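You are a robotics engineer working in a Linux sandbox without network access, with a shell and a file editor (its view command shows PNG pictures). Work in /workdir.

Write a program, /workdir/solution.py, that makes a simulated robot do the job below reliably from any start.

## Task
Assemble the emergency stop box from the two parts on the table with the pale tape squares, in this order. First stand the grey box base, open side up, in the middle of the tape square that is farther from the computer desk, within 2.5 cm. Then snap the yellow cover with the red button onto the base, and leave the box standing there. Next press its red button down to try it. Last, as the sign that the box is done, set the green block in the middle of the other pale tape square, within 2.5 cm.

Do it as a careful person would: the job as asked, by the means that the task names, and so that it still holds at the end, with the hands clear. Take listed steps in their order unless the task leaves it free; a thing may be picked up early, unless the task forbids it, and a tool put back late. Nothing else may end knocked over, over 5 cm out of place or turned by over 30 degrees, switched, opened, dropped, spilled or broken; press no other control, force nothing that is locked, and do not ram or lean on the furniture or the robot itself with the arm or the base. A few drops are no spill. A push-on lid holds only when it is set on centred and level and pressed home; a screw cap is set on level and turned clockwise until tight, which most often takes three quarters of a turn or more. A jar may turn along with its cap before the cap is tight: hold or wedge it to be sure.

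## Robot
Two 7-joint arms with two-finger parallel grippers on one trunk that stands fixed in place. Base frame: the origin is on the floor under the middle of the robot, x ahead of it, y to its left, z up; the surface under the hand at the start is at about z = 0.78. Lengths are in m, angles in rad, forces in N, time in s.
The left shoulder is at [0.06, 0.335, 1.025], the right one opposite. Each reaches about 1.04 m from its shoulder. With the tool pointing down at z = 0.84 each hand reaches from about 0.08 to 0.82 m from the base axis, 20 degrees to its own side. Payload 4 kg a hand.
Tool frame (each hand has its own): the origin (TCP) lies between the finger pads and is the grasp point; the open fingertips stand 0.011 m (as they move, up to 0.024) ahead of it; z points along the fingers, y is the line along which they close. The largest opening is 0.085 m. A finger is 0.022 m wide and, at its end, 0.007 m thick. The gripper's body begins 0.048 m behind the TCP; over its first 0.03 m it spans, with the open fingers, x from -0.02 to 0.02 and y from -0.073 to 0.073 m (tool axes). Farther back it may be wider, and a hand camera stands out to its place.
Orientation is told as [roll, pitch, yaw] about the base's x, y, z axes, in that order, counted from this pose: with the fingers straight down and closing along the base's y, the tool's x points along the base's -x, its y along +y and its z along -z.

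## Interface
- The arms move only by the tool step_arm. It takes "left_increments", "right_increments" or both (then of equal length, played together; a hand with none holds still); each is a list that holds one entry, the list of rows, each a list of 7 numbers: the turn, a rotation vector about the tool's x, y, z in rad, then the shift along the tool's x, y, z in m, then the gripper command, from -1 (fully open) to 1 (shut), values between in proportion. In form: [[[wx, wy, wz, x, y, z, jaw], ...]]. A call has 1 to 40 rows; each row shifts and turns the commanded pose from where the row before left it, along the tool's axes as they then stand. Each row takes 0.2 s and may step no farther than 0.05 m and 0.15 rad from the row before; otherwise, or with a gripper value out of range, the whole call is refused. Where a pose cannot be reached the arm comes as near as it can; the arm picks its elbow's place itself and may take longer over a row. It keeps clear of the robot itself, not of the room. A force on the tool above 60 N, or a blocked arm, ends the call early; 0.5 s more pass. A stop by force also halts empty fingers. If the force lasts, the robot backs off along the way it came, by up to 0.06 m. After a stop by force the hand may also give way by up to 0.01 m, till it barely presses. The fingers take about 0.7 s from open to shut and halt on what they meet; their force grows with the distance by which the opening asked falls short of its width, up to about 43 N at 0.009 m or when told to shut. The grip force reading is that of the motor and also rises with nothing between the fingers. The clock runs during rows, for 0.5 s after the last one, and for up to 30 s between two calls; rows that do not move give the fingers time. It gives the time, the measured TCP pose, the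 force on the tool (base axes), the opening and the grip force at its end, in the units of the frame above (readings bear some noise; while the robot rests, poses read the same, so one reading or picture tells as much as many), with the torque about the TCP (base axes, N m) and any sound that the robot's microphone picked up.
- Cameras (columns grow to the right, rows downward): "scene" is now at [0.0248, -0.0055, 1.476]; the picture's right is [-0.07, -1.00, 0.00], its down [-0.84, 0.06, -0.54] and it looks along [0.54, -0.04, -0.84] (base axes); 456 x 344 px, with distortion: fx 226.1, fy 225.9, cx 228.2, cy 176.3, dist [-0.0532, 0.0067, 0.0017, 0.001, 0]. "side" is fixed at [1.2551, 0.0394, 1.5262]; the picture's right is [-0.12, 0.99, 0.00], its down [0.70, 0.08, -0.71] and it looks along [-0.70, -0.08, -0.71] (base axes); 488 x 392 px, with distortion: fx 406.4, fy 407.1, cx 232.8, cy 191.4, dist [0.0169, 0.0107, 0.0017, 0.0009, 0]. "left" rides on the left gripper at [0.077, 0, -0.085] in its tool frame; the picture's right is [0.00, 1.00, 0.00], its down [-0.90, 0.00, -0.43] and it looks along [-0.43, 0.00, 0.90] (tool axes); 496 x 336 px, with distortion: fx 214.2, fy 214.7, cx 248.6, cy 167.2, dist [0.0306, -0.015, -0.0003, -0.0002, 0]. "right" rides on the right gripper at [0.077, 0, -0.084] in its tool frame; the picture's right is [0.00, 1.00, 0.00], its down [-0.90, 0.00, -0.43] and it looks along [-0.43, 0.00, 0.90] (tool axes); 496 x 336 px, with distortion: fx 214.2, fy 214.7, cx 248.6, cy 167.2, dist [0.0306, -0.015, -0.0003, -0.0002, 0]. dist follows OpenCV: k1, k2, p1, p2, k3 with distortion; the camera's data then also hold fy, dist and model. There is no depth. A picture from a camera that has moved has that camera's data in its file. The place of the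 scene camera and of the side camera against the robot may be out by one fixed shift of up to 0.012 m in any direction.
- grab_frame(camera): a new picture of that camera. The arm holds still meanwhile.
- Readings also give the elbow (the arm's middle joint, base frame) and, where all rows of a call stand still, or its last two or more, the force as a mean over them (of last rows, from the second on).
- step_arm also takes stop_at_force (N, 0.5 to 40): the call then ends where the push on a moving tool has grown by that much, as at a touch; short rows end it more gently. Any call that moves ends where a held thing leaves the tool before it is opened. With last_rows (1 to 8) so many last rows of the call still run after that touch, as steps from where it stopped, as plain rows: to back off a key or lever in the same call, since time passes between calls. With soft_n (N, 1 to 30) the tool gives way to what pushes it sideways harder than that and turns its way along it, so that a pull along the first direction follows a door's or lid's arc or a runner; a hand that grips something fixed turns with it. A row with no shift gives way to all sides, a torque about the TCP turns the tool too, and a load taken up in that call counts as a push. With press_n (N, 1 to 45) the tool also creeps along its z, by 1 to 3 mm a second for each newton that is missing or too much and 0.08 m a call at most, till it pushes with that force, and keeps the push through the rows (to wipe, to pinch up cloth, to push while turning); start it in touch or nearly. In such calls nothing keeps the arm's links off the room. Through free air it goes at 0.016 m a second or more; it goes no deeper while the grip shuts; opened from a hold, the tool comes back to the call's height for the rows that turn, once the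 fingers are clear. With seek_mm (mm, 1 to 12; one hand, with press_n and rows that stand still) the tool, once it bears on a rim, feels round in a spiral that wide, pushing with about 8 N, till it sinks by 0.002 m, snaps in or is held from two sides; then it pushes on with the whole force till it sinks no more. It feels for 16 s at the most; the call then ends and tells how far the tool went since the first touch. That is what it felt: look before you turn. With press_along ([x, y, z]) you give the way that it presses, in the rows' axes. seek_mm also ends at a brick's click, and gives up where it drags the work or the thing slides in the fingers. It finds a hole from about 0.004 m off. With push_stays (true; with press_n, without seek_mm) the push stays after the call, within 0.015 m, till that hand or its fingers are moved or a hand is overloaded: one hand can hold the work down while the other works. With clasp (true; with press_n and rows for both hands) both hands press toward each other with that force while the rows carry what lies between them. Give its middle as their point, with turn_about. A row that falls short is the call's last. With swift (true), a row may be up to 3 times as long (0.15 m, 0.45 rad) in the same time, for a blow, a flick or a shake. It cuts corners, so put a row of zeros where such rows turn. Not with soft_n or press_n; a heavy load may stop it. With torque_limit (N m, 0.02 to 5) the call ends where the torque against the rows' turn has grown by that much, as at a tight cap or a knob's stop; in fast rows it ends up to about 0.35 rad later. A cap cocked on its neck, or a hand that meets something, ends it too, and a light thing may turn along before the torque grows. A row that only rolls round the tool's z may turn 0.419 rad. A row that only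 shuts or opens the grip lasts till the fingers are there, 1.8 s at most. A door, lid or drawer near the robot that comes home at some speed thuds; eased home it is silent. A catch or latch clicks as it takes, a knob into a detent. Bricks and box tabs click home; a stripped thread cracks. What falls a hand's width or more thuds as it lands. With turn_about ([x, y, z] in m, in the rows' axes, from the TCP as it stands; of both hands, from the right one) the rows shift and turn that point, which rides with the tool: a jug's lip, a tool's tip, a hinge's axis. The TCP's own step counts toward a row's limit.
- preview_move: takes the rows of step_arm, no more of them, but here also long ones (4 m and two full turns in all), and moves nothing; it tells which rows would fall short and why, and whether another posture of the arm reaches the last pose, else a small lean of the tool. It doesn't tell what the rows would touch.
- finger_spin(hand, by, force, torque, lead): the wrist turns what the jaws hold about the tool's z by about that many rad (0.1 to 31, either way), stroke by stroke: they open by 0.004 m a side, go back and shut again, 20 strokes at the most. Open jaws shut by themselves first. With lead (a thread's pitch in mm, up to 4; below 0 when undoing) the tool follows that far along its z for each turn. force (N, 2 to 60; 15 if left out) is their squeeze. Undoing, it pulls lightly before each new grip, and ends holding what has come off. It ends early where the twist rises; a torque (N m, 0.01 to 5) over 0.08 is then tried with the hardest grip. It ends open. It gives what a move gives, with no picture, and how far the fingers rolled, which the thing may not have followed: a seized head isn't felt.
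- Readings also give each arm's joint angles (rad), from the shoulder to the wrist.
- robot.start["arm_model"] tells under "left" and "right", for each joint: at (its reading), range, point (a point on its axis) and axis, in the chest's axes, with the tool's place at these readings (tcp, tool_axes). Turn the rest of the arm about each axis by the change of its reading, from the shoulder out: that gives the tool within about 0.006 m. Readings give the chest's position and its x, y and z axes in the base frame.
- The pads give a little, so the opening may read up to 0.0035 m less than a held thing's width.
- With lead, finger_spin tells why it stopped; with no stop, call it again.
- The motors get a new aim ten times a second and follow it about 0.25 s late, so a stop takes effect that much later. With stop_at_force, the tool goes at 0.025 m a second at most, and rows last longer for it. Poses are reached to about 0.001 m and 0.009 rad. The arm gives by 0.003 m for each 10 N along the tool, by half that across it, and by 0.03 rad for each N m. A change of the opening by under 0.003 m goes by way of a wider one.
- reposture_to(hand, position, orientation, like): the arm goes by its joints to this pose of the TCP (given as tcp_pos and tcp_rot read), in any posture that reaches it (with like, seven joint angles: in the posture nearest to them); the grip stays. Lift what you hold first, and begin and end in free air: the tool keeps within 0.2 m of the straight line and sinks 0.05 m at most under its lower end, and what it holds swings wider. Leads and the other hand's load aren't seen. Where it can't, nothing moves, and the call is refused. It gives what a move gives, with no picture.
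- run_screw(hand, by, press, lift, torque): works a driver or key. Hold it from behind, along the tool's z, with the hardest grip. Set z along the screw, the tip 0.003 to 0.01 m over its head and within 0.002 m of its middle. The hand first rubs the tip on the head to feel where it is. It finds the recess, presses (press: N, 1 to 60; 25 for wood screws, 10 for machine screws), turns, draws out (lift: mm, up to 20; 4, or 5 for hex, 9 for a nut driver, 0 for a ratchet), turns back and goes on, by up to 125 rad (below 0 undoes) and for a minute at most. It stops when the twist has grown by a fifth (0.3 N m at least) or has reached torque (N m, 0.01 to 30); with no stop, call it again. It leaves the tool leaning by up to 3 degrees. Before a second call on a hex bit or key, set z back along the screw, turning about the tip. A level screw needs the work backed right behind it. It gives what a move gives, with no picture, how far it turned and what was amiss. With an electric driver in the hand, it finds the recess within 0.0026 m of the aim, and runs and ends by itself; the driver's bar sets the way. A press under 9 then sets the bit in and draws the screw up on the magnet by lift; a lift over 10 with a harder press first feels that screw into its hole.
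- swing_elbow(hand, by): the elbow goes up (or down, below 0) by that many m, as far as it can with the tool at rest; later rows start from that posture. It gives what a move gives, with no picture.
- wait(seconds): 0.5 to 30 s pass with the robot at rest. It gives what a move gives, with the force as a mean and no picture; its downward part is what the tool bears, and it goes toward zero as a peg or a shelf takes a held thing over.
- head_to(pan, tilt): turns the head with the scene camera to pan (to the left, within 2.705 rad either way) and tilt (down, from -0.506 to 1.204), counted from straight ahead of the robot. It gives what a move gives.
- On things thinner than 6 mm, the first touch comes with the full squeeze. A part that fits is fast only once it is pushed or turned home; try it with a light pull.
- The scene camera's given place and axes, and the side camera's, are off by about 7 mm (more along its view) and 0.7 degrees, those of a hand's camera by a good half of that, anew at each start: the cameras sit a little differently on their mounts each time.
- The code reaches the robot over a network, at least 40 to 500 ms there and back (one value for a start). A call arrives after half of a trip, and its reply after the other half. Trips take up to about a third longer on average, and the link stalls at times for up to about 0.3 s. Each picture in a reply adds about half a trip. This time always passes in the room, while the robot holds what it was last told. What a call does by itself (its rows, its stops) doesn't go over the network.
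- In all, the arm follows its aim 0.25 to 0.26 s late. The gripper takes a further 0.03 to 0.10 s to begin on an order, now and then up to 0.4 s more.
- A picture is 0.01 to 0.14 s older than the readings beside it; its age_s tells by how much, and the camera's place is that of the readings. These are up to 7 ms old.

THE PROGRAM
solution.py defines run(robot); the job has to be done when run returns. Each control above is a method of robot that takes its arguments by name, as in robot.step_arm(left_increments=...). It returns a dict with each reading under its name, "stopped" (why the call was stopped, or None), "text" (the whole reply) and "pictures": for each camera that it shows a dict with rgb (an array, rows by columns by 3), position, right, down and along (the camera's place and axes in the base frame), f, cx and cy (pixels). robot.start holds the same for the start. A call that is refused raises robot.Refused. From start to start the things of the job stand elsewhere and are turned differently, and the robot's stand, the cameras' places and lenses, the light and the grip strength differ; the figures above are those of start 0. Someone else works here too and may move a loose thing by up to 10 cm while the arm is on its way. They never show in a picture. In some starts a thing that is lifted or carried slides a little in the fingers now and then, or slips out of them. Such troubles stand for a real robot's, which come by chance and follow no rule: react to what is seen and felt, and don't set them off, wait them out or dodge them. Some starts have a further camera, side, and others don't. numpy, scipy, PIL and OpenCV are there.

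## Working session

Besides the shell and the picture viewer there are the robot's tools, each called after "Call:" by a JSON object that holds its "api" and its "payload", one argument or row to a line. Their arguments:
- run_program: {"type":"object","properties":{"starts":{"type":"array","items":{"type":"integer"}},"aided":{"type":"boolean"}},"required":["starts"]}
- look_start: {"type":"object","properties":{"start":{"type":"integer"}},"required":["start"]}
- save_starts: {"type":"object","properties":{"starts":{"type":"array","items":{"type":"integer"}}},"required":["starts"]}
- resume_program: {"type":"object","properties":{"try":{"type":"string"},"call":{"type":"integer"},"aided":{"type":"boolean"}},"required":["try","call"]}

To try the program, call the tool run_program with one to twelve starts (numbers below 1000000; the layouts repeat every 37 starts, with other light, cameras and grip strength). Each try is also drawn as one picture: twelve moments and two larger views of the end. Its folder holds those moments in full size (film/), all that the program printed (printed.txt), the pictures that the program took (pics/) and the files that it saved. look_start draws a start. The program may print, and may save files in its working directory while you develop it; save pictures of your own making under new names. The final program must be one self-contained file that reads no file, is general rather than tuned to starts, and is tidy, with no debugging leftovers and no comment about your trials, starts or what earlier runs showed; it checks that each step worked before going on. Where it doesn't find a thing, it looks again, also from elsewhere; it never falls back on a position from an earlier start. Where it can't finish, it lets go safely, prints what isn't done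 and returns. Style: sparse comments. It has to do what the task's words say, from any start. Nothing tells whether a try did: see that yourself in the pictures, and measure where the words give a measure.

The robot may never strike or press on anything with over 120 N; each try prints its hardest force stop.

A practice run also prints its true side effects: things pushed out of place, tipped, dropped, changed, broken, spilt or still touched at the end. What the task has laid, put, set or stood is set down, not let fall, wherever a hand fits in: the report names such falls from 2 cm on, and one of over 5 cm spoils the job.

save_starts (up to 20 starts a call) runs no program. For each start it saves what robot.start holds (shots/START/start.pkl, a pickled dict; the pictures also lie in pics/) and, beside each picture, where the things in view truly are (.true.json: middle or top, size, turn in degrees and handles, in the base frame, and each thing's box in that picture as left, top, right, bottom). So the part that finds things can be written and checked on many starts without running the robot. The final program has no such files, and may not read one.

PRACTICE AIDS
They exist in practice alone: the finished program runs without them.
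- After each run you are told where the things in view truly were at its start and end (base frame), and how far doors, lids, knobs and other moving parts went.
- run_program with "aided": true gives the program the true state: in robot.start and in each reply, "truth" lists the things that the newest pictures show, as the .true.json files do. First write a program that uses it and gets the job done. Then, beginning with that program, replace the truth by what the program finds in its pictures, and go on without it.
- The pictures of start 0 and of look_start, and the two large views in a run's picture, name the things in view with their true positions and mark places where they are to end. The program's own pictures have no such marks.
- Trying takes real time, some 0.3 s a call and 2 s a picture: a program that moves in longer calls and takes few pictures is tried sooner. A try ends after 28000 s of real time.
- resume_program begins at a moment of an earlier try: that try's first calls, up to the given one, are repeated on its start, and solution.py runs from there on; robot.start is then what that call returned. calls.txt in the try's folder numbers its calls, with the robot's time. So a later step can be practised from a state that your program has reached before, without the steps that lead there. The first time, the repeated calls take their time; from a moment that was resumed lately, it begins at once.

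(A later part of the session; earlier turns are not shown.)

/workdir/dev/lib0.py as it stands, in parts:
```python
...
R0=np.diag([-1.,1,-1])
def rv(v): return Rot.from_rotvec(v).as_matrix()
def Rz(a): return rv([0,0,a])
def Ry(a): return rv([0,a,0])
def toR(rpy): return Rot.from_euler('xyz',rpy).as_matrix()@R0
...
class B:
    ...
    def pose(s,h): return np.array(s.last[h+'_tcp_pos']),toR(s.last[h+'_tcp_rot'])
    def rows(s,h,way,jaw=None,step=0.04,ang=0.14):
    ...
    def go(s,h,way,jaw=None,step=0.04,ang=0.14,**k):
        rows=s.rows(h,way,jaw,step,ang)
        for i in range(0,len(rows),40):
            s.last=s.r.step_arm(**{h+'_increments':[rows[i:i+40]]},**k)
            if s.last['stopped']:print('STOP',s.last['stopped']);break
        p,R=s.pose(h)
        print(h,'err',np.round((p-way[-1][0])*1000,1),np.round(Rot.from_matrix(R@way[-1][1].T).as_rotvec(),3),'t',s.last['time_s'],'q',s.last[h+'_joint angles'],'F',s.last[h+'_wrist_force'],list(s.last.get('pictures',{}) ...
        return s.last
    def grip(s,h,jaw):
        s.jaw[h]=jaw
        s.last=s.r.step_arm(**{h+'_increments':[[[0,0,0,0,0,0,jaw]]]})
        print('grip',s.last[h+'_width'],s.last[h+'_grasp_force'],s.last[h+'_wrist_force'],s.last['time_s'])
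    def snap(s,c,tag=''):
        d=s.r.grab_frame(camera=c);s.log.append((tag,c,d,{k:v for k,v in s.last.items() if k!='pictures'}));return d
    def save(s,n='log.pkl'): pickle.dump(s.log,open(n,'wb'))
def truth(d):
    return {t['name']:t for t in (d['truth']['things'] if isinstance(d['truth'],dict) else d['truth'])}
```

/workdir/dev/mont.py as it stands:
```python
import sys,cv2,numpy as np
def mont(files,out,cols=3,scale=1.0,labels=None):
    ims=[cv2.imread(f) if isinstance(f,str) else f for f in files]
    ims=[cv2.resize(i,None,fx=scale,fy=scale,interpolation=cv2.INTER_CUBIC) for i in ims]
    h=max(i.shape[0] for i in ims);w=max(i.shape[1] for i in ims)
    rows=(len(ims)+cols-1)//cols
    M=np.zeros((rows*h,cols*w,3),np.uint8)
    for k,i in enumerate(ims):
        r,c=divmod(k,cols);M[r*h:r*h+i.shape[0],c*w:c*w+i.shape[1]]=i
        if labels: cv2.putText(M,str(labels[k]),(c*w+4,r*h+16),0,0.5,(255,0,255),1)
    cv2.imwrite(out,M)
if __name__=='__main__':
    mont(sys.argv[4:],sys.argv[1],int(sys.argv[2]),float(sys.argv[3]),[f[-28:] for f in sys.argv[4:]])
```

Call:
{"api": "run_program", "payload": {
  "starts": [0],
  "aided": true
}}

```text
start 0: the program ran to its end; ended at 127 s after 98 calls; force stops 0; side effects: none; picture: runs/004_start0/film.png
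truly, at the start (base frame, m): switch box base middle [0.518, -0.04, 0.802], turned -148.0 degrees; near tape square top [0.731, -0.213, 0.78], turned 0.0 degrees; red stop button middle [0.57, -0.27, 0.845], slid to 0.0 (shut 0.0, open 0.004); green wooden block middle [0.899, 0.188, 0.797], turned -136.0 degrees; far tape square top [0.568, 0.095, 0.78], turned 0.0 degrees; contact actuator middle [0.518, -0.04, 0.808], slid to -0.0 (shut 0.0, open 0.004); switch box cover middle [0.57, -0.27, 0.803], turned 0.0 degrees
truly, at the end (base frame, m): switch box base middle [0.518, -0.04, 0.802], turned -148.0 degrees; near tape square top [0.731, -0.213, 0.78], turned 0.0 degrees; red stop button middle [0.57, -0.27, 0.845], slid to 0.0 (shut 0.0, open 0.004); green wooden block middle [0.899, 0.188, 0.797], turned -136.0 degrees; far tape square top [0.568, 0.095, 0.78], turned 0.0 degrees; switch box cover middle [0.57, -0.27, 0.803], turned 0.0 degrees; contact actuator middle [0.518, -0.04, 0.808], slid to -0.0 (shut 0.0, open 0.004); yellow wooden block middle [0.76, -0.515, 0.797], turned 22.0 degrees; target sheet middle [0.824, -0.085, 0.78]; white wooden block middle [0.591, -0.604, 0.802], turned 5.0 degrees; orange wooden block middle [0.527, -0.606, 0.802], turned -7.0 degrees; block tray middle [0.605, -0.64, 0.793], turned 0.0 degrees; yellow wooden block middle [0.525, -0.676, 0.802], turned 4.0 degrees
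truly, parts that move: red stop button slides from 0 (shut) to 4 (open) mm: 0 at the start, 0 to 0 on the way, 0 at the end; contact actuator slides from 0 (shut) to 4 (open) mm: -0 at the start, -0 to -0 on the way, -0 at the end; pendant enabling bar slides from 0 (shut) to 2 (open) mm: -0 at the start, -0 to -0 on the way, -0 at the end
 1.3 -0.3] [-0.001  0.007 -0.001] t 58.4 q [0.539, 0.508, -0.037, 2.056, 0.147, 0.134, -0.152] F [1.1, 0.5, 0.6] []
right err [ 0.7 -0.7  0.9] [ 0.003 -0.004  0.005] t 62.0 q [0.494, 0.7, -0.113, 1.475, 0.089, 0.967, -0.068] F [-0.2, -0.2, -0.2] []
right err [0.1 2.9 1.4] [-0.004  0.002 -0.004] t 65.7 q [0.56, 1.213, -0.016, 0.483, 0.009, 1.948, -0.016] F [-0.6, 0.2, -0.7] []
right err [-0.3 -1.5 -2.1] [0.002 0.003 0.001] t 70.9 q [0.297, 0.822, 0.051, 1.367, -0.562, 1.182, -0.993] F [0.2, -0.2, 0.3] []
right err [-1.3 -0.7 -0. ] [ 0.     0.004 -0.001] t 74.5 q [0.731, 0.726, 0.258, 1.431, -0.204, 1.012, -1.44] F [0.2, -0.2, 0.4] []
right err [ 0.7  0.3 -0.6] [ 0.001 -0.002 -0.   ] t 77.1 q [0.74, 0.623, 0.279, 1.279, -0.171, 1.264, -1.471] F [-0.6, -0.8, 0.2] []
right err [ 0.9 -0.5  0.5] [ 0.004 -0.002  0.001] t 83.2 q [-0.066, 0.569, -0.559, 1.318, 0.297, 1.335, 2.152] F [-0.5, 0.2, 0.3] []
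right err [-0.6  0.1 -0.5] [-0.002 -0.002 -0.002] t 85.0 q [-0.241, 0.738, -0.623, 1.487, 0.468, 1.066, 2.655] F [-0.5, 0.4, 0.1] []
right err [ 1.5 -2.   0.3] [-0.     0.007  0.004] t 89.8 q [0.71, 0.447, 0.689, 2.276, 1.129, -0.215, 1.81] F [-0.2, 0.1, -0.2] []
right err [-0.5 -0.1 -0.7] [ 0.001 -0.003 -0.001] t 94.2 q [0.143, 0.564, -0.234, 1.747, 0.572, 0.787, 1.623] F [-0.2, 0.3, -0.7] []
right err [-0.9  1.7  0.2] [-0.004  0.002  0.003] t 97.9 q [0.499, 0.84, 0.019, 1.306, 0.527, 1.342, 0.876] F [-0.1, 0.1, -0.2] []
right err [-0.2 -0.1  0.6] [-0.004  0.002 -0.001] t 101.2 q [-0.021, 0.653, -0.215, 1.508, 0.159, 0.998, 1.333] F [-0.1, -0.7, -0.2] []
right err [1.9 0.8 2. ] [ 0.009 -0.006 -0.006] t 104.4 q [-0.457, 0.742, -0.415, 1.508, -0.213, 1.004, 1.822] F [-0.7, 0.8, 0.0] []
right err [-1.3 -1.4 -1.4] [-0.003 -0.     0.   ] t 109.2 q [0.476, 0.41, 0.401, 2.133, -0.483, 0.201, 0.314] F [0.9, -0.5, 0.2] []
right err [-0.2 -0.2 -1.4] [0.    0.    0.002] t 112.6 q [0.375, 0.654, 0.426, 1.545, -0.302, 1.009, 0.136] F [0.3, -0.1, -0.5] []
right err [1.  1.8 1.3] [ 0.004  0.001 -0.001] t 115.9 q [0.136, 1.133, 0.194, 0.602, -0.194, 1.918, -0.028] F [0.0, 0.1, 0.1] []
right err [-0.3 -2.8  0.8] [-0.     0.002  0.001] t 120.7 q [-0.037, 0.724, 0.332, 1.524, -0.749, 1.216, -0.888] F [-0.1, -0.1, 0.5] []
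right err [ 1.1  0.4 -0.7] [-0.002 -0.006 -0.002] t 123.9 q [0.456, 0.682, 0.553, 1.529, -0.393, 1.037, -1.375] F [-0.4, 0.4, -0.9] []
right err [ 2.3  0.2 -1.5] [ 0.     0.001 -0.002] t 127.2 q [0.468, 0.579, 0.592, 1.363, -0.323, 1.29, -1.438] F [0.8, 0.1, -0.1] []
```

```bash
cd /workdir; cut -c1-200 runs/004_start0/printed.txt | head -30; python3 - <<'E'
import pickle,sys,cv2
sys.path.insert(0,'dev')
from mont import mont
L=pickle.load(open('runs/004_start0/log.pkl','rb'))
ims=[l[2]['pictures']['right']['rgb'][70:270,135:365,::-1].copy() for l in L]
mont(ims[:11],'dev/m1.png',4,2.1,[l[0] for l in L])
mont(ims[11:],'dev/m2.png',4,2.1,[l[0] for l in L[11:]])
E
```

```text
left err [ 21.1 -85.7 -11.1] [-0.004 -0.003  0.416] t 2.6 q [-0.911, 1.023, -2.248, 1.698, 0.853, 2.049, 3.058] F [0.1, -0.6, 1.0] []
[0.3711, 0.3642, 1.0888] [0.002, -0.002, -1.084]
[0.3711, 0.3642, 1.0887] [0.0, -0.002, -1.084]
[0.3711, 0.3642, 1.0887] [0.0, -0.002, -1.084]
[0.3711, 0.3642, 1.0887] [0.0, -0.002, -1.084]
[0.3711, 0.3642, 1.0887] [0.0, -0.002, -1.084]
[0.3711, 0.3642, 1.0887] [0.0, -0.002, -1.084]
0.04 [0.3657, 0.3709, 1.0876] [0.002, -0.003, -1.084] 9.3
    [0.3657, 0.3709, 1.0876] [0.0, -0.002, -1.084]
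-0.04 [0.3837, 0.3359, 1.0876] [0.004, 0.0, -1.084] 11.4
    [0.3833, 0.3361, 1.0879] [0.007, -0.003, -1.084]
0.04 [0.3658, 0.3726, 1.0868] [0.007, -0.005, -1.082] 13.5
    [0.3661, 0.3722, 1.087] [0.007, -0.003, -1.082]
-0.04 [0.3862, 0.3372, 1.0882] [0.007, -0.002, -1.084] 15.6
    [0.3862, 0.3374, 1.0882] [0.007, -0.003, -1.082]
0.002 [0.3844, 0.3397, 1.0884] [0.007, -0.003, -1.084] 17.6
    [0.3847, 0.3393, 1.0885] [0.007, -0.004, -1.082]
0.002 [0.3839, 0.3415, 1.0884] [0.007, -0.004, -1.082] 19.6
    [0.3839, 0.3413, 1.0884] [0.007, -0.004, -1.082]
-0.002 [0.3849, 0.3403, 1.0882] [0.005, -0.004, -1.084] 21.6
    [0.3848, 0.3403, 1.0883] [0.007, -0.003, -1.082]
-0.002 [0.3857, 0.3393, 1.0885] [0.007, -0.003, -1.082] 23.5
    [0.386, 0.3382, 1.0883] [0.007, -0.003, -1.084]
0.0005 [0.3859, 0.3392, 1.0882] [0.007, -0.004, -1.082] 25.5
    [0.3859, 0.3392, 1.0882] [0.007, -0.004, -1.082]
0.0005 [0.3859, 0.3392, 1.0882] [0.007, -0.004, -1.082] 27.5
    [0.3859, 0.3392, 1.0882] [0.007, -0.004, -1.082]
0.0005 [0.3858, 0.3404, 1.0884] [0.007, -0.004, -1.082] 29.5
    [0.3858, 0.3404, 1.0883] [0.007, -0.004, -1.082]
right err [-0.3 -0.4 -0.1] [-0.001  0.002 -0.001] t 33.5 q [0.087, 0.983, -1.007, 1.347, 0.833, 1.255, 2.564] F [-0.1, -0.3, -0.2] []
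```

View /workdir/dev/m1.png

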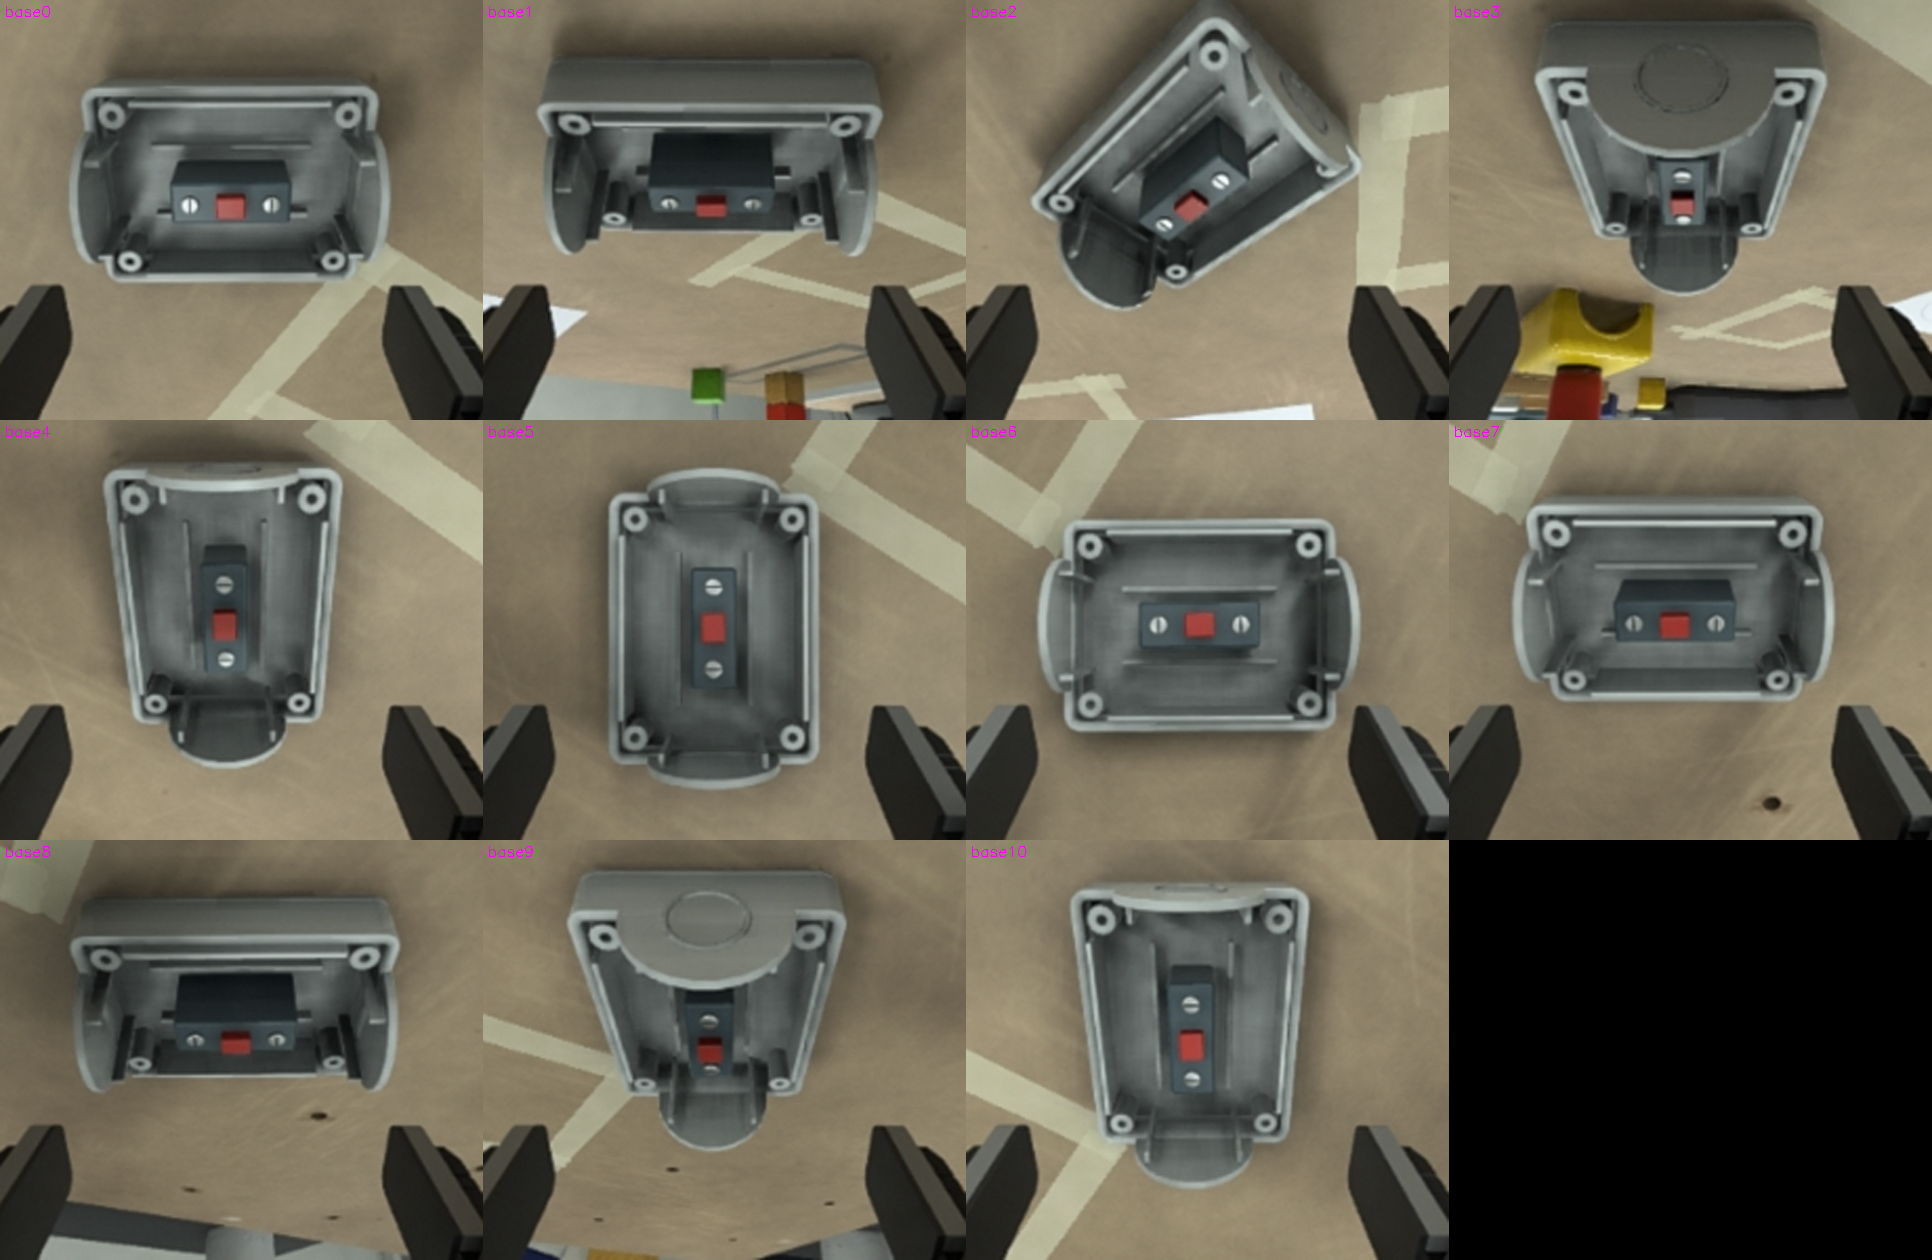

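View /workdir/dev/m2.png

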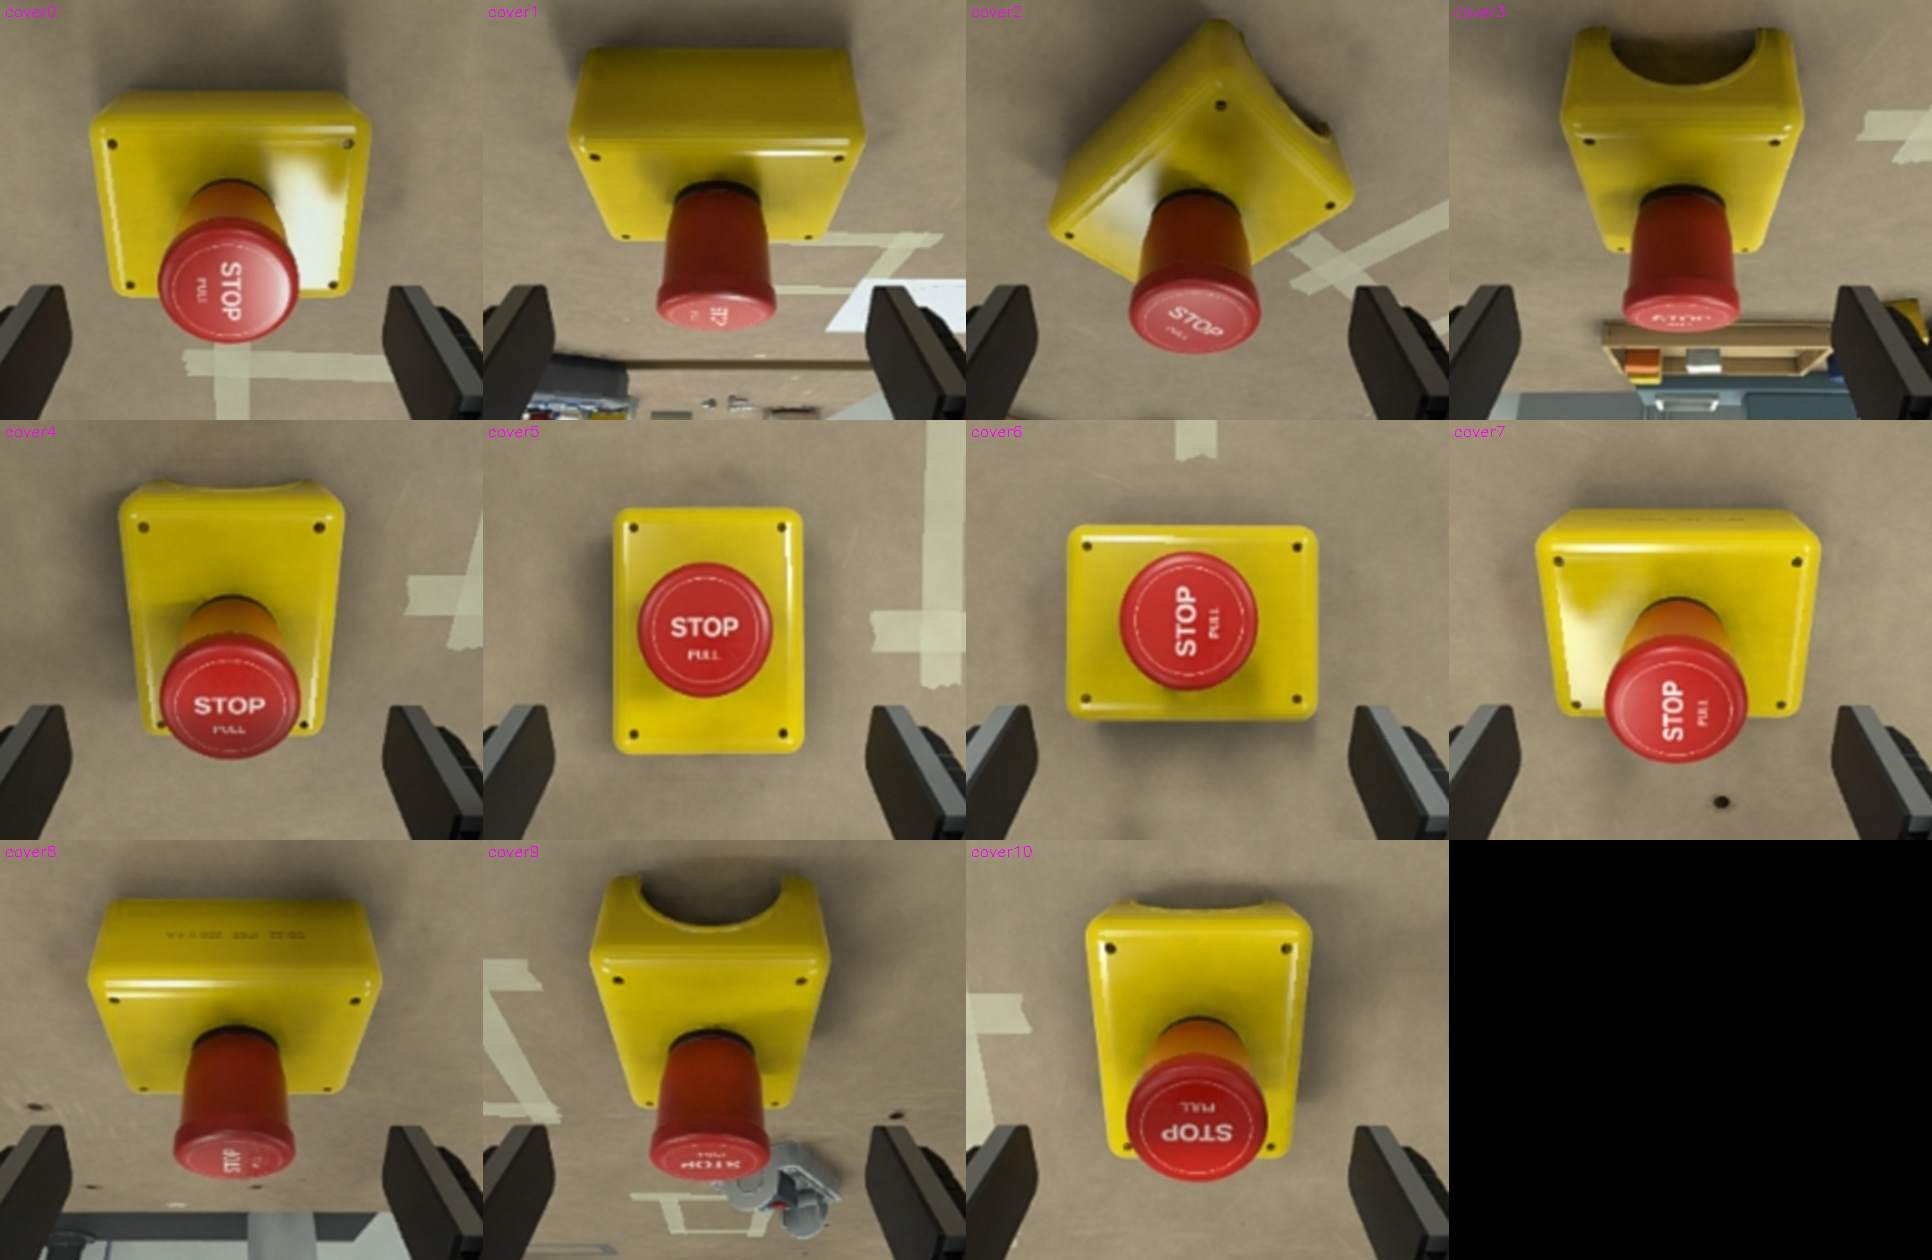

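```bash
cd /workdir; cat > dev/geo.py <<'E'
import pickle,sys,cv2,numpy as np
sys.path.insert(0,'dev')
from lib0 import *
from scipy.optimize import least_squares
L=pickle.load(open('runs/004_start0/log.pkl','rb'))
def proj(p,X,e=np.zeros(6)):
    C=np.array([p['right'],p['down'],p['along']])
    Y=((X-p['position'])@C.T-e[:3])@rv(e[3:])
    x=Y[...,:2]/Y[...,2:]
    k1,k2,p1,p2,k3=p['dist'];r=(x**2).sum(-1);a,b=x[...,0],x[...,1]
    s=1+k1*r+k2*r*r
    return np.stack([p['f']*(a*s+2*p1*a*b+p2*(r+2*a*a))+p['cx'],p['fy']*(b*s+p1*(r+2*b*b)+2*p2*a*b)+p['cy']],-1)
def uv(k,x,y):
    r,c=divmod(k,4);return np.array([(x-c*483+.5)/2.1-.5+135,(y-r*420+.5)/2.1-.5+70])
base={0:[(111,115),(349,115),(129,261),(333,261)],1:[(575,124),(846,126),(614,218),(811,219)],2:[(1214,55),(1061,203),(1176,272)],3:[(1574,93),(1788,94),(1616,228),(1751,228)],
4:[(134,499),(312,498),(156,703),(299,702)],5:[(635,519),(792,519),(634,737),(792,737)],6:[(1089,545),(1309,544),(1090,704),(1309,703)],7:[(1556,533),(1793,533),(1575,680),(1778,679)],
8:[(105,959),(365,958),(140,1063),(334,1062)],9:[(604,936),(809,936),(644,1084),(780,1083)],10:[(1101,919),(1278,918),(1121,1123),(1265,1123)]}
cov={0:[(111,144),(348,143),(130,285),(333,285)],1:[(594,157),(838,158),(626,237),(808,237)],2:[(1220,105),(1069,235),(1330,205)],3:[(1589,141),(1774,142),(1620,249),(1745,250)],
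4:[(143,527),(319,527),(303,724)],5:[(633,527),(781,526),(633,734),(783,733)],6:[(1087,546),(1297,547),(1086,698),(1297,699)],7:[(1558,561),(1797,562),(1576,705),(1781,705)],
8:[(114,1000),(355,1001),(143,1089),(327,1089)],9:[(617,980),(801,981),(649,1104),(775,1104)],10:[(1110,948),(1286,948),(1127,1146),(1271,1146)]}
def refine(im,u,s):
    g=cv2.GaussianBlur(im.astype(np.float32)[...,1],(0,0),s)
    x,y=np.round(u).astype(int);w=g[y-1:y+2,x-1:x+2];j,i=np.unravel_index(w.argmin(),w.shape);x+=i-1;y+=j-1
    return np.array([x+.5*(g[y,x-1]-g[y,x+1])/(g[y,x-1]+g[y,x+1]-2*g[y,x]),y+.5*(g[y-1,x]-g[y+1,x])/(g[y-1,x]+g[y+1,x]-2*g[y,x])])
S=np.array([[1,1,0],[1,-1,0],[-1,1,0],[-1,-1,0]])
def pts(q): return (S*[q[3],q[4],0]+[0,0,q[5]])@Rz(q[2]).T+[q[0],q[1],0.78]
x0=np.r_[np.zeros(6),0.518,-0.04,np.radians(32),0.028,0.039,0.021,0.57,-0.27,0,0.029,0.04,0.045]
obs=[]
for o,(D,off) in enumerate(((base,0),(cov,11))):
    for k,l in D.items():
        p=L[k+off][2]['pictures']['right']
        for xy in l:
            u=uv(k,*xy);v=refine(p['rgb'],u,0.7)
            if np.abs(u-v).max()<1:u=v
            j=np.linalg.norm(proj(p,pts(x0[6+6*o:12+6*o]))-u,axis=1).argmin()
            obs.append((o,p,j,u,k))
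def res(x): return np.concatenate([proj(p,pts(x[6+6*o:12+6*o])[j],x[:6])-u for o,p,j,u,k in obs])
if __name__=='__main__':
    r=least_squares(res,x0,loss='soft_l1',f_scale=.5)
    np.set_printoptions(precision=4,suppress=True,linewidth=150)
    print(r.x.reshape(3,6),np.std(r.fun));
    f=r.fun.reshape(-1,2)
    for o in (0,1):
        print(np.array([f[[i for i,b in enumerate(obs) if b[0]==o and b[4]==k]].mean(0) for k in range(11)]).T.round(2))
    np.save('dev/geo.npy',r.x)
    for l in L[:22:3]:
        p=l[2]['pictures']['right'];R=toR(l[3]['right_tcp_rot']);t=np.array(l[3]['right_tcp_pos'])
        print(R.T@(p['position']-t),R.T@p['right'],R.T@p['along'])
E
python3 dev/geo.py
```

```text
[[ 0.0027  0.0004 -0.0018  0.0053  0.0048 -0.0026]
 [ 0.519  -0.0396  0.566   0.0283  0.0393  0.0189]
 [ 0.5708 -0.2696  0.0016  0.0284  0.0394  0.0412]] 0.21552769502459812
[[ 0.14 -0.36  0.19 -0.01 -0.03  0.22 -0.04 -0.05 -0.23  0.32  0.07]
 [-0.07  0.17 -0.37  0.06  0.13  0.15 -0.11 -0.15  0.08 -0.14  0.14]]
[[-0.1   0.04 -0.29 -0.14  0.07  0.24 -0.01  0.1  -0.18 -0.09  0.28]
 [ 0.33 -0.17  0.04 -0.04 -0.02 -0.2   0.06  0.03 -0.04  0.05  0.01]]
[ 0.0759 -0.0002 -0.0849] [0.0005 1.     0.0009] [-0.431  -0.0005  0.9023]
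[ 0.0767  0.0008 -0.0845] [ 0.0002  1.0001 -0.0013] [-0.4309  0.0013  0.9024]
[ 0.0774  0.0002 -0.0842] [0.0006 1.     0.0003] [-0.4294  0.      0.9031]
[ 0.0768 -0.0014 -0.085 ] [ 0.0016  1.     -0.001 ] [-0.4306  0.0016  0.9025]
[ 0.0761  0.0002 -0.0843] [ 0.0008  1.     -0.0023] [-0.4312  0.0024  0.9023]
[ 0.0773  0.0006 -0.0848] [ 0.0006  1.     -0.0007] [-0.43    0.0008  0.9027]
[ 0.0775 -0.0006 -0.0847] [ 0.001   1.     -0.0003] [-0.4294  0.0007  0.9031]
[ 0.0766 -0.0007 -0.0848] [ 0.0005  1.     -0.0002] [-0.4307  0.0003  0.9025]
```

```bash
cd /workdir; cat > dev/t1.py <<'E'
from geo import *
np.set_printoptions(precision=4,suppress=True,linewidth=150)
import copy
M=[];T=[]
for l in L:
    p=l[2]['pictures']['right'];R=toR(l[3]['right_tcp_rot']);t=np.array(l[3]['right_tcp_pos'])
    T.append(R.T@(p['position']-t));M.append(np.array([p['right'],p['down'],p['along']])@R)
print(np.mean(T,0),np.std(T,0),np.mean(M,0))
for l in L:
    p=l[2]['pictures']['right'];R=toR(l[3]['right_tcp_rot']);t=np.array(l[3]['right_tcp_pos'])
    p['position']=t+R@np.mean(T,0);p['right'],p['down'],p['along']=np.mean(M,0)@R.T
r=least_squares(res,x0,loss='soft_l1',f_scale=.5);print(r.x.reshape(3,6),np.std(r.fun))
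import glob
for h in ('left','right'):
  T=[];A=[]
  for s in range(37):
    d=pickle.load(open(f'shots/{s}/start.pkl','rb'));p=d['pictures'][h];R=toR(d[h+'_tcp_rot']);t=np.array(d[h+'_tcp_pos'])
    T.append(R.T@(p['position']-t));A.append([*(R.T@p['along']),p['f'],p['cx'],p['cy'],*p['rgb'].shape[:2]])
  print(h,np.mean(T,0),np.std(T,0),np.mean(A,0),np.std(A,0),np.min(A,0),np.max(A,0))
print(np.array(A)[:12])
E
PYTHONPATH=dev python3 dev/t1.py
```

```text
Traceback (most recent call last):
  File "/workdir/dev/t1.py", line 1, in <module>
    from geo import *
  File "/workdir/dev/geo.py", line 1, in <module>
    import pickle,sys,cv2,numpy as np
ModuleNotFoundError: No module named 'cv2'
```

```bash
cd /workdir; echo $PYTHONPATH; python3 dev/t1.py
```

```text
[ 0.0768  0.0001 -0.0846] [0.0005 0.0006 0.0003] [[ 0.0008  1.     -0.0004]
 [-0.9027  0.0005 -0.4304]
 [-0.4304  0.0007  0.9027]]
[[ 0.0025  0.0002 -0.0007  0.0046  0.0048 -0.0027]
 [ 0.5181 -0.04    0.5657  0.0282  0.0391  0.0186]
 [ 0.5701 -0.2701  0.002   0.0283  0.0392  0.0409]] 0.20626827472241416
left [ 0.0767  0.0001 -0.0848] [0.0006 0.0008 0.0002] [ -0.4304  -0.0001   0.9027 214.2    248.6    167.2    336.     496.    ] [0.0006 0.0008 0.0003 0.     0.     0.     0.     0.    ] [ -0.4318  -0.0025   0.9019 214.2    248.6    167.2    336.     496.    ] [ -0.429    0.0021   0.9033 214.2    248.6    167.2    336.     496.    ]
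right [ 0.077   0.0001 -0.0848] [0.0008 0.0006 0.0002] [ -0.4304  -0.0001   0.9026 214.2    248.6    167.2    336.     496.    ] [0.0008 0.0009 0.0004 0.     0.     0.     0.     0.    ] [ -0.4322  -0.0023   0.9018 214.2    248.6    167.2    336.     496.    ] [ -0.4283   0.0024   0.9037 214.2    248.6    167.2    336.     496.    ]
[[ -0.4314   0.0004   0.9022 214.2    248.6    167.2    336.     496.    ]
 [ -0.4293  -0.0014   0.9032 214.2    248.6    167.2    336.     496.    ]
 [ -0.4296  -0.0008   0.903  214.2    248.6    167.2    336.     496.    ]
 [ -0.4314  -0.0003   0.9022 214.2    248.6    167.2    336.     496.    ]
 [ -0.4296   0.0001   0.903  214.2    248.6    167.2    336.     496.    ]
 [ -0.431    0.001    0.9023 214.2    248.6    167.2    336.     496.    ]
 [ -0.4316   0.0003   0.902  214.2    248.6    167.2    336.     496.    ]
 [ -0.4297   0.       0.903  214.2    248.6    167.2    336.     496.    ]
 [ -0.4283   0.0008   0.9037 214.2    248.6    167.2    336.     496.    ]
 [ -0.4307   0.0002   0.9025 214.2    248.6    167.2    336.     496.    ]
 [ -0.4302  -0.0008   0.9027 214.2    248.6    167.2    336.     496.    ]
 [ -0.4303   0.0002   0.9027 214.2    248.6    167.2    336.     496.    ]]
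```

```bash
cd /workdir; cat > dev/t1.py <<'E'
from geo import *
np.set_printoptions(precision=2,suppress=True,linewidth=170)
x=np.load('dev/geo.npy')
def pv(f):
    f=f.reshape(-1,2)
    return np.array([f[[i for i,b in enumerate(obs) if b[0]==o and b[4]==k]].mean(0) for o in (0,1) for k in range(11)]).T
a=res(x)
M=np.array([[0,1,0],[-.9027,0,-.4303],[-.4303,0,.9027]])
for l in L:
    p=l[2]['pictures']['right'];R=toR(l[3]['right_tcp_rot']);t=np.array(l[3]['right_tcp_pos'])
    print((t+R@[0.0768,0,-0.0848]-p['position'])*1000,Rot.from_matrix((M@R.T).T@np.array([p['right'],p['down'],p['along']])).as_rotvec()*1000)
    p['position']=t+R@[0.0768,0,-0.0848];p['right'],p['down'],p['along']=M@R.T
r=least_squares(res,x0,loss='soft_l1',f_scale=.5)
print(pv(a));print(pv(res(x)-a));print(pv(r.fun));print(r.x[:6]*1000)
E
python3 dev/t1.py
```

```text
[-0.86 -0.31 -0.1 ] [ 0.3   1.21 -0.52]
[-0.93 -0.67  0.36] [ 0.48  1.75 -1.64]
[-0.73 -0.35 -0.09] [-0.32  1.28 -0.23]
[-0.77 -0.22  0.18] [-0.    1.18 -0.9 ]
[-0.62 -0.18 -0.08] [-2.08  1.15 -1.46]
[-0.71 -0.59  0.03] [-0.36 -0.05 -0.63]
[-0.76 -0.29  0.23] [-0.53  0.88 -0.68]
[-0.54 -0.3  -0.02] [-0.01  0.99 -0.43]
[-0.5  -0.3  -0.11] [ 1.01  0.42 -1.11]
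[-1.25 -0.68 -0.21] [-0.24 -0.28 -1.9 ]
[-0.98 -0.29  0.05] [-0.85  0.75 -0.7 ]
[-0.27 -0.25  0.25] [-0.95  0.87 -0.99]
[-0.88 -0.17  0.  ] [-1.46  0.94 -1.9 ]
[-0.99 -0.46 -0.08] [-1.26  0.3  -0.82]
[-0.58 -0.13  0.42] [ 0.97 -0.    0.27]
[-0.64 -0.46 -0.01] [-0.29  0.67 -0.59]
[-0.39 -0.5   0.19] [ 0.03  1.38 -1.77]
[-1.02 -0.23  0.23] [-0.1   0.01 -0.4 ]
[-0.7  -0.58  0.1 ] [ 0.29  0.98 -1.05]
[-0.43 -0.14 -0.23] [-1.22  1.64  0.8 ]
[-0.6  -0.82  0.21] [-0.5   1.09 -1.06]
[-0.75 -0.23 -0.05] [-0.48 -0.16 -0.46]
[[ 0.14 -0.36  0.19 -0.01 -0.03  0.22 -0.04 -0.05 -0.23  0.32  0.07 -0.1   0.04 -0.29 -0.14  0.07  0.24 -0.01  0.1  -0.18 -0.09  0.28]
 [-0.07  0.17 -0.37  0.06  0.13  0.15 -0.11 -0.15  0.08 -0.14  0.14  0.33 -0.17  0.04 -0.04 -0.02 -0.2   0.06  0.03 -0.04  0.05  0.01]]
[[-0.4   0.27  0.87  1.42  1.38  1.24  0.21  0.18  0.37 -1.69 -1.5   0.65  0.76  1.75  0.69  1.08  0.8  -0.3  -0.62 -0.5  -0.71 -0.92]
 [ 1.35  0.8   1.02  0.13 -0.01 -0.23 -1.29 -0.94 -0.39  0.22 -0.3   0.37  0.81  0.33 -0.34 -0.66 -0.62 -1.31 -1.13 -0.46  0.55  0.41]]
[[-0.19 -0.03  0.08 -0.    0.01  0.15 -0.   -0.06 -0.02 -0.07 -0.21 -0.14  0.16  0.22 -0.42  0.13  0.08  0.2   0.06 -0.12  0.04  0.27]
 [ 0.13 -0.03 -0.29 -0.16  0.01  0.03  0.11  0.12  0.36 -0.01 -0.01 -0.06  0.02  0.18 -0.17  0.02 -0.01 -0.12 -0.13 -0.03  0.15 -0.05]]
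[ 2.58  0.12 -0.55  4.47  5.45 -3.19]
```

```bash
cd /workdir; cat >> dev/lib0.py <<'E'
def tool(az,lean): return Rz(az+np.pi)@Ry(lean)@R0
def info(b,h,tag):
    d=b.last
    t=d['text'].split('\n')
    extra=[l for l in t if not any(l.startswith(k) for k in('time_s','left_','right_','chest','head pan','truth')) and 'joints allow' not in l]
    print(tag,d['time_s'],d[h+'_tcp_pos'],d[h+'_tcp_rot'],'F',d[h+'_wrist_force'],'T',d[h+'_torque'],'w',d[h+'_width'],d['stopped'],[e[:300] for e in extra])
def settle(b,h,p,Q):
    for i in range(3):
        q,R=b.pose(h)
        if np.linalg.norm(q-p)<0.0007:break
        b.last=b.r.step_arm(**{h+'_increments':[b.rows(h,[(p,Q)])]})
def show(b,tag,c='right'):
    T=truth(b.snap(c,tag))
    print(tag,[(n[-6:],t['centre'],t.get('yaw'),t.get('tilt'),t.get('now')) for n,t in T.items() if n in('switch box base','switch box cover','red stop button')])
    return T
E
cat dev/lib0.py > solution.py; cat >> solution.py <<'E'
def run(robot):
    b=B(robot);h='right'
    T=truth(robot.start)
    p,R=b.pose('left')
    b.go('left',[([0.35,0.40,1.1],Rz(0.8)@R)])
    base=np.array(T['switch box base']['centre']);cov=np.array(T['switch box cover']['centre']);sq=np.array(T['near tape square']['top'])
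    az=np.radians(T['switch box base']['yaw']+90)%np.pi
    lean=0.5;up=np.array([0,0,1.])
    u=lambda a:np.array([np.cos(a),np.sin(a),0])
    Q=tool(az,lean)
    g=np.array([*base[:2],0.803])-0.01*u(az)
    b.go(h,[([0.45,-0.15,1.0],tool(2.4,0.2)),(g+0.06*up,Q)]);show(b,'above base')
    settle(b,h,g+0.06*up,Q)
    b.go(h,[(g,Q)],step=0.02,stop_at_force=8);info(b,h,'down');show(b,'at base')
    b.grip(h,1);show(b,'grip base')
    b.go(h,[(g+0.04*up,Q)],step=0.02);info(b,h,'lift');show(b,'lift base')
    az2=0.2;Q=tool(az2,lean)
    g=np.array([*sq[:2],0.803])-0.01*u(az2)
    b.go(h,[(g+0.04*up,Q),(g+0.008*up,Q)],step=0.03);settle(b,h,g+0.008*up,Q)
    b.go(h,[(g-0.01*up,Q)],step=0.004,stop_at_force=4);info(b,h,'set');show(b,'set base')
    b.grip(h,-1);show(b,'open base')
    b.go(h,[(g+0.10*up,Q)],step=0.03);T=show(b,'above placed')
    base=np.array(T['switch box base']['centre']);az2=np.radians((T['switch box base']['yaw']+180)%180-90)
    Q=tool(np.pi/2,lean)
    g=np.array([*cov[:2],0.78+0.034])-0.018*u(np.pi/2)
    b.go(h,[(g+0.09*up,Q)]);show(b,'above cover')
    settle(b,h,g+0.09*up,Q)
    b.go(h,[(g,Q)],step=0.02,stop_at_force=8);info(b,h,'down');show(b,'at cover')
    b.grip(h,1);show(b,'grip cover');show(b,'grip cover','side')
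    b.go(h,[(g+0.055*up,Q)],step=0.02);info(b,h,'lift');show(b,'lift cover')
    Q=tool(az2,lean)
    g=np.array([*base[:2],0.78+0.034])-0.018*u(az2)
    b.go(h,[(g+0.055*up-0.08*u(az2),Q)],step=0.03);show(b,'behind base')
    b.go(h,[(g+0.055*up,Q)],step=0.03);settle(b,h,g+0.055*up,Q);show(b,'over base')
    b.go(h,[(g+0.005*up,Q)],step=0.004,stop_at_force=4);info(b,h,'set');show(b,'set cover');show(b,'set cover','side')
    for f in (8,15,25,35,45):
        p,R=b.pose(h)
        b.last=robot.step_arm(right_increments=[[[0,0,0,0,0,0,1]]*8],press_n=f,press_along=list(R.T@-up));info(b,h,f'press {f}');show(b,'pressed')
    p,R=b.pose(h)
    b.go(h,[(p+0.004*up,R)],step=0.002);info(b,h,'unload')
    b.go(h,[(p+0.015*up,R)],step=0.002);info(b,h,'pull');show(b,'pull');show(b,'pull','side')
    b.go(h,[(p-0.005*up,R)],step=0.003,stop_at_force=4);info(b,h,'set')
    b.grip(h,-1)
    b.go(h,[(p+0.11*up,R)],step=0.03);T=show(b,'done')
    b.grip(h,1)
    top=np.array(T['red stop button']['handles'][0]);print(top)
    g=top+0.024*-Q[:,2]
    b.go(h,[(g+0.03*up,Q)]);
    b.go(h,[(g-0.02*up,Q)],step=0.003,stop_at_force=3);info(b,h,'touch');show(b,'touch')
    for i in range(7):
        p,R=b.pose(h)
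        b.go(h,[(p-0.002*up,R)],step=0.002);info(b,h,'push');show(b,'push')
        if b.last['right_wrist_force'][2]>35:break
    b.go(h,[(g+0.05*up,Q)]);info(b,h,'up');show(b,'end');show(b,'end','side')
    b.save()
E
```

```text
(no output)
```

Call:
{"api": "run_program", "payload": {
  "starts": [0],
  "aided": true
}}

```text
start 0: the program ran to its end; ended at 80 s after 76 calls; force stops 0; side effects: none; picture: runs/005_start0/film.png
truly, at the start (base frame, m): switch box base middle [0.518, -0.04, 0.802], turned -148.0 degrees; near tape square top [0.731, -0.213, 0.78], turned 0.0 degrees; red stop button middle [0.57, -0.27, 0.845], slid to 0.0 (shut 0.0, open 0.004); green wooden block middle [0.899, 0.188, 0.797], turned -136.0 degrees; far tape square top [0.568, 0.095, 0.78], turned 0.0 degrees; contact actuator middle [0.518, -0.04, 0.808], slid to -0.0 (shut 0.0, open 0.004); switch box cover middle [0.57, -0.27, 0.803], turned 0.0 degrees
truly, at the end (base frame, m): switch box base middle [0.739, -0.21, 0.802], turned 102.0 degrees; near tape square top [0.731, -0.213, 0.78], turned 0.0 degrees; red stop button middle [0.739, -0.21, 0.859], slid to 0.0044 (shut 0.0, open 0.004); green wooden block middle [0.899, 0.188, 0.797], turned -136.0 degrees; far tape square top [0.568, 0.095, 0.78], turned 0.0 degrees; switch box cover middle [0.739, -0.21, 0.822], turned -78.0 degrees; contact actuator middle [0.739, -0.21, 0.805], slid to 0.0034 (shut 0.0, open 0.004); target sheet middle [0.824, -0.085, 0.78]; yellow wooden block middle [0.76, -0.515, 0.797], turned 22.0 degrees; pendant enabling bar middle [0.93, -0.51, 0.835], slid to -0.0 (shut 0.0, open 0.002); white wooden block middle [0.591, -0.604, 0.802], turned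 5.0 degrees; teach pendant middle [0.947, -0.547, 0.806], turned 10.0 degrees
truly, parts that move: red stop button slides from 0 (shut) to 4 (open) mm: 0 at the start, 0 to 4.5 on the way, 4.4 at the end; contact actuator slides from 0 (shut) to 4 (open) mm: -0 at the start, -0 to 3.5 on the way, 3.4 at the end; pendant enabling bar slides from 0 (shut) to 2 (open) mm: -0 at the start, -0 to -0 on the way, -0 at the end
 [0.0, 0.03, 0.05] w 0.0 None ['stops so far: 1']
push [('x base', [0.739, -0.21, 0.802], 101.0, 0, None), ('button', [0.739, -0.21, 0.864], None, None, 0.0002), (' cover', [0.739, -0.21, 0.822], -78.0, 0, None)]
right err [ 0.1  0.1 -2.3] [-0.001 -0.002 -0.001] t 74.4 q [0.257, 0.686, 0.159, 1.477, -0.264, 0.49, 0.246] F [0.4, -0.3, 4.0] []
push 74.4 [0.7277, -0.212, 0.9049] [0.0, 0.507, -2.937] F [0.4, -0.3, 4.0] T [0.02, 0.0, 0.02] w 0.0 None ['heard: click', 'stops so far: 1']
push [('x base', [0.739, -0.21, 0.802], 101.0, 0, None), ('button', [0.739, -0.21, 0.859], None, None, 0.0045), (' cover', [0.739, -0.21, 0.822], -78.0, 0, None)]
right err [0.  0.  1.9] [-0.001  0.003 -0.   ] t 75.6 q [0.258, 0.688, 0.159, 1.477, -0.262, 0.492, 0.246] F [0.0, -0.6, 6.3] []
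push 75.6 [0.7277, -0.212, 0.9048] [0.0, 0.504, -2.937] F [0.0, -0.6, 6.3] T [-0.03, -0.02, 0.01] w 0.0 None ['stops so far: 1']
push [('x base', [0.739, -0.21, 0.802], 101.0, 0, None), ('button', [0.739, -0.21, 0.859], None, None, 0.0045), (' cover', [0.739, -0.21, 0.822], -78.0, 0, None)]
right err [0.  0.  1.9] [ 0.    -0.002  0.   ] t 76.9 q [0.257, 0.688, 0.157, 1.478, -0.264, 0.487, 0.246] F [-3.0, -0.3, 9.6] []
push 76.9 [0.7277, -0.212, 0.9047] [0.0, 0.506, -2.937] F [-3.0, -0.3, 9.6] T [-0.01, 0.03, -0.02] w 0.0 None ['stops so far: 1']
push [('x base', [0.739, -0.21, 0.802], 101.0, 0, None), ('button', [0.739, -0.21, 0.859], None, None, 0.0045), (' cover', [0.739, -0.21, 0.822], -78.0, 0, None)]
right err [ 0.  -0.1  2. ] [ 0.002 -0.003  0.002] t 78.1 q [0.255, 0.686, 0.155, 1.48, -0.264, 0.483, 0.25] F [-2.4, 0.3, 11.3] []
push 78.1 [0.7277, -0.2121, 0.9047] [-0.002, 0.509, -2.936] F [-2.4, 0.3, 11.3] T [0.03, 0.0, 0.0] w 0.0 None ['stops so far: 1']
push [('x base', [0.739, -0.21, 0.802], 101.0, 0, None), ('button', [0.739, -0.21, 0.859], None, None, 0.0045), (' cover', [0.739, -0.21, 0.822], -78.0, 0, None)]
right err [-0.1  0.2 -9.3] [-0.007  0.009  0.004] t 79.4 q [0.267, 0.649, 0.178, 1.419, -0.237, 0.6, 0.229] F [0.2, -0.2, 0.1] []
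up 79.4 [0.7266, -0.2122, 0.9388] [0.006, 0.49, -2.925] F [0.2, -0.2, 0.1] T [0.02, -0.02, -0.02] w 0.0 None ['stops so far: 1']
end [('x base', [0.739, -0.21, 0.802], 102.0, 0, None), ('button', [0.739, -0.21, 0.859], None, None, 0.0044), (' cover', [0.739, -0.21, 0.822], -78.0, 0, None)]
end [('x base', [0.739, -0.21, 0.802], 102.0, 0, None), ('button', [0.739, -0.21, 0.859], None, None, 0.0044), (' cover', [0.739, -0.21, 0.822], -78.0, 0, None)]
```

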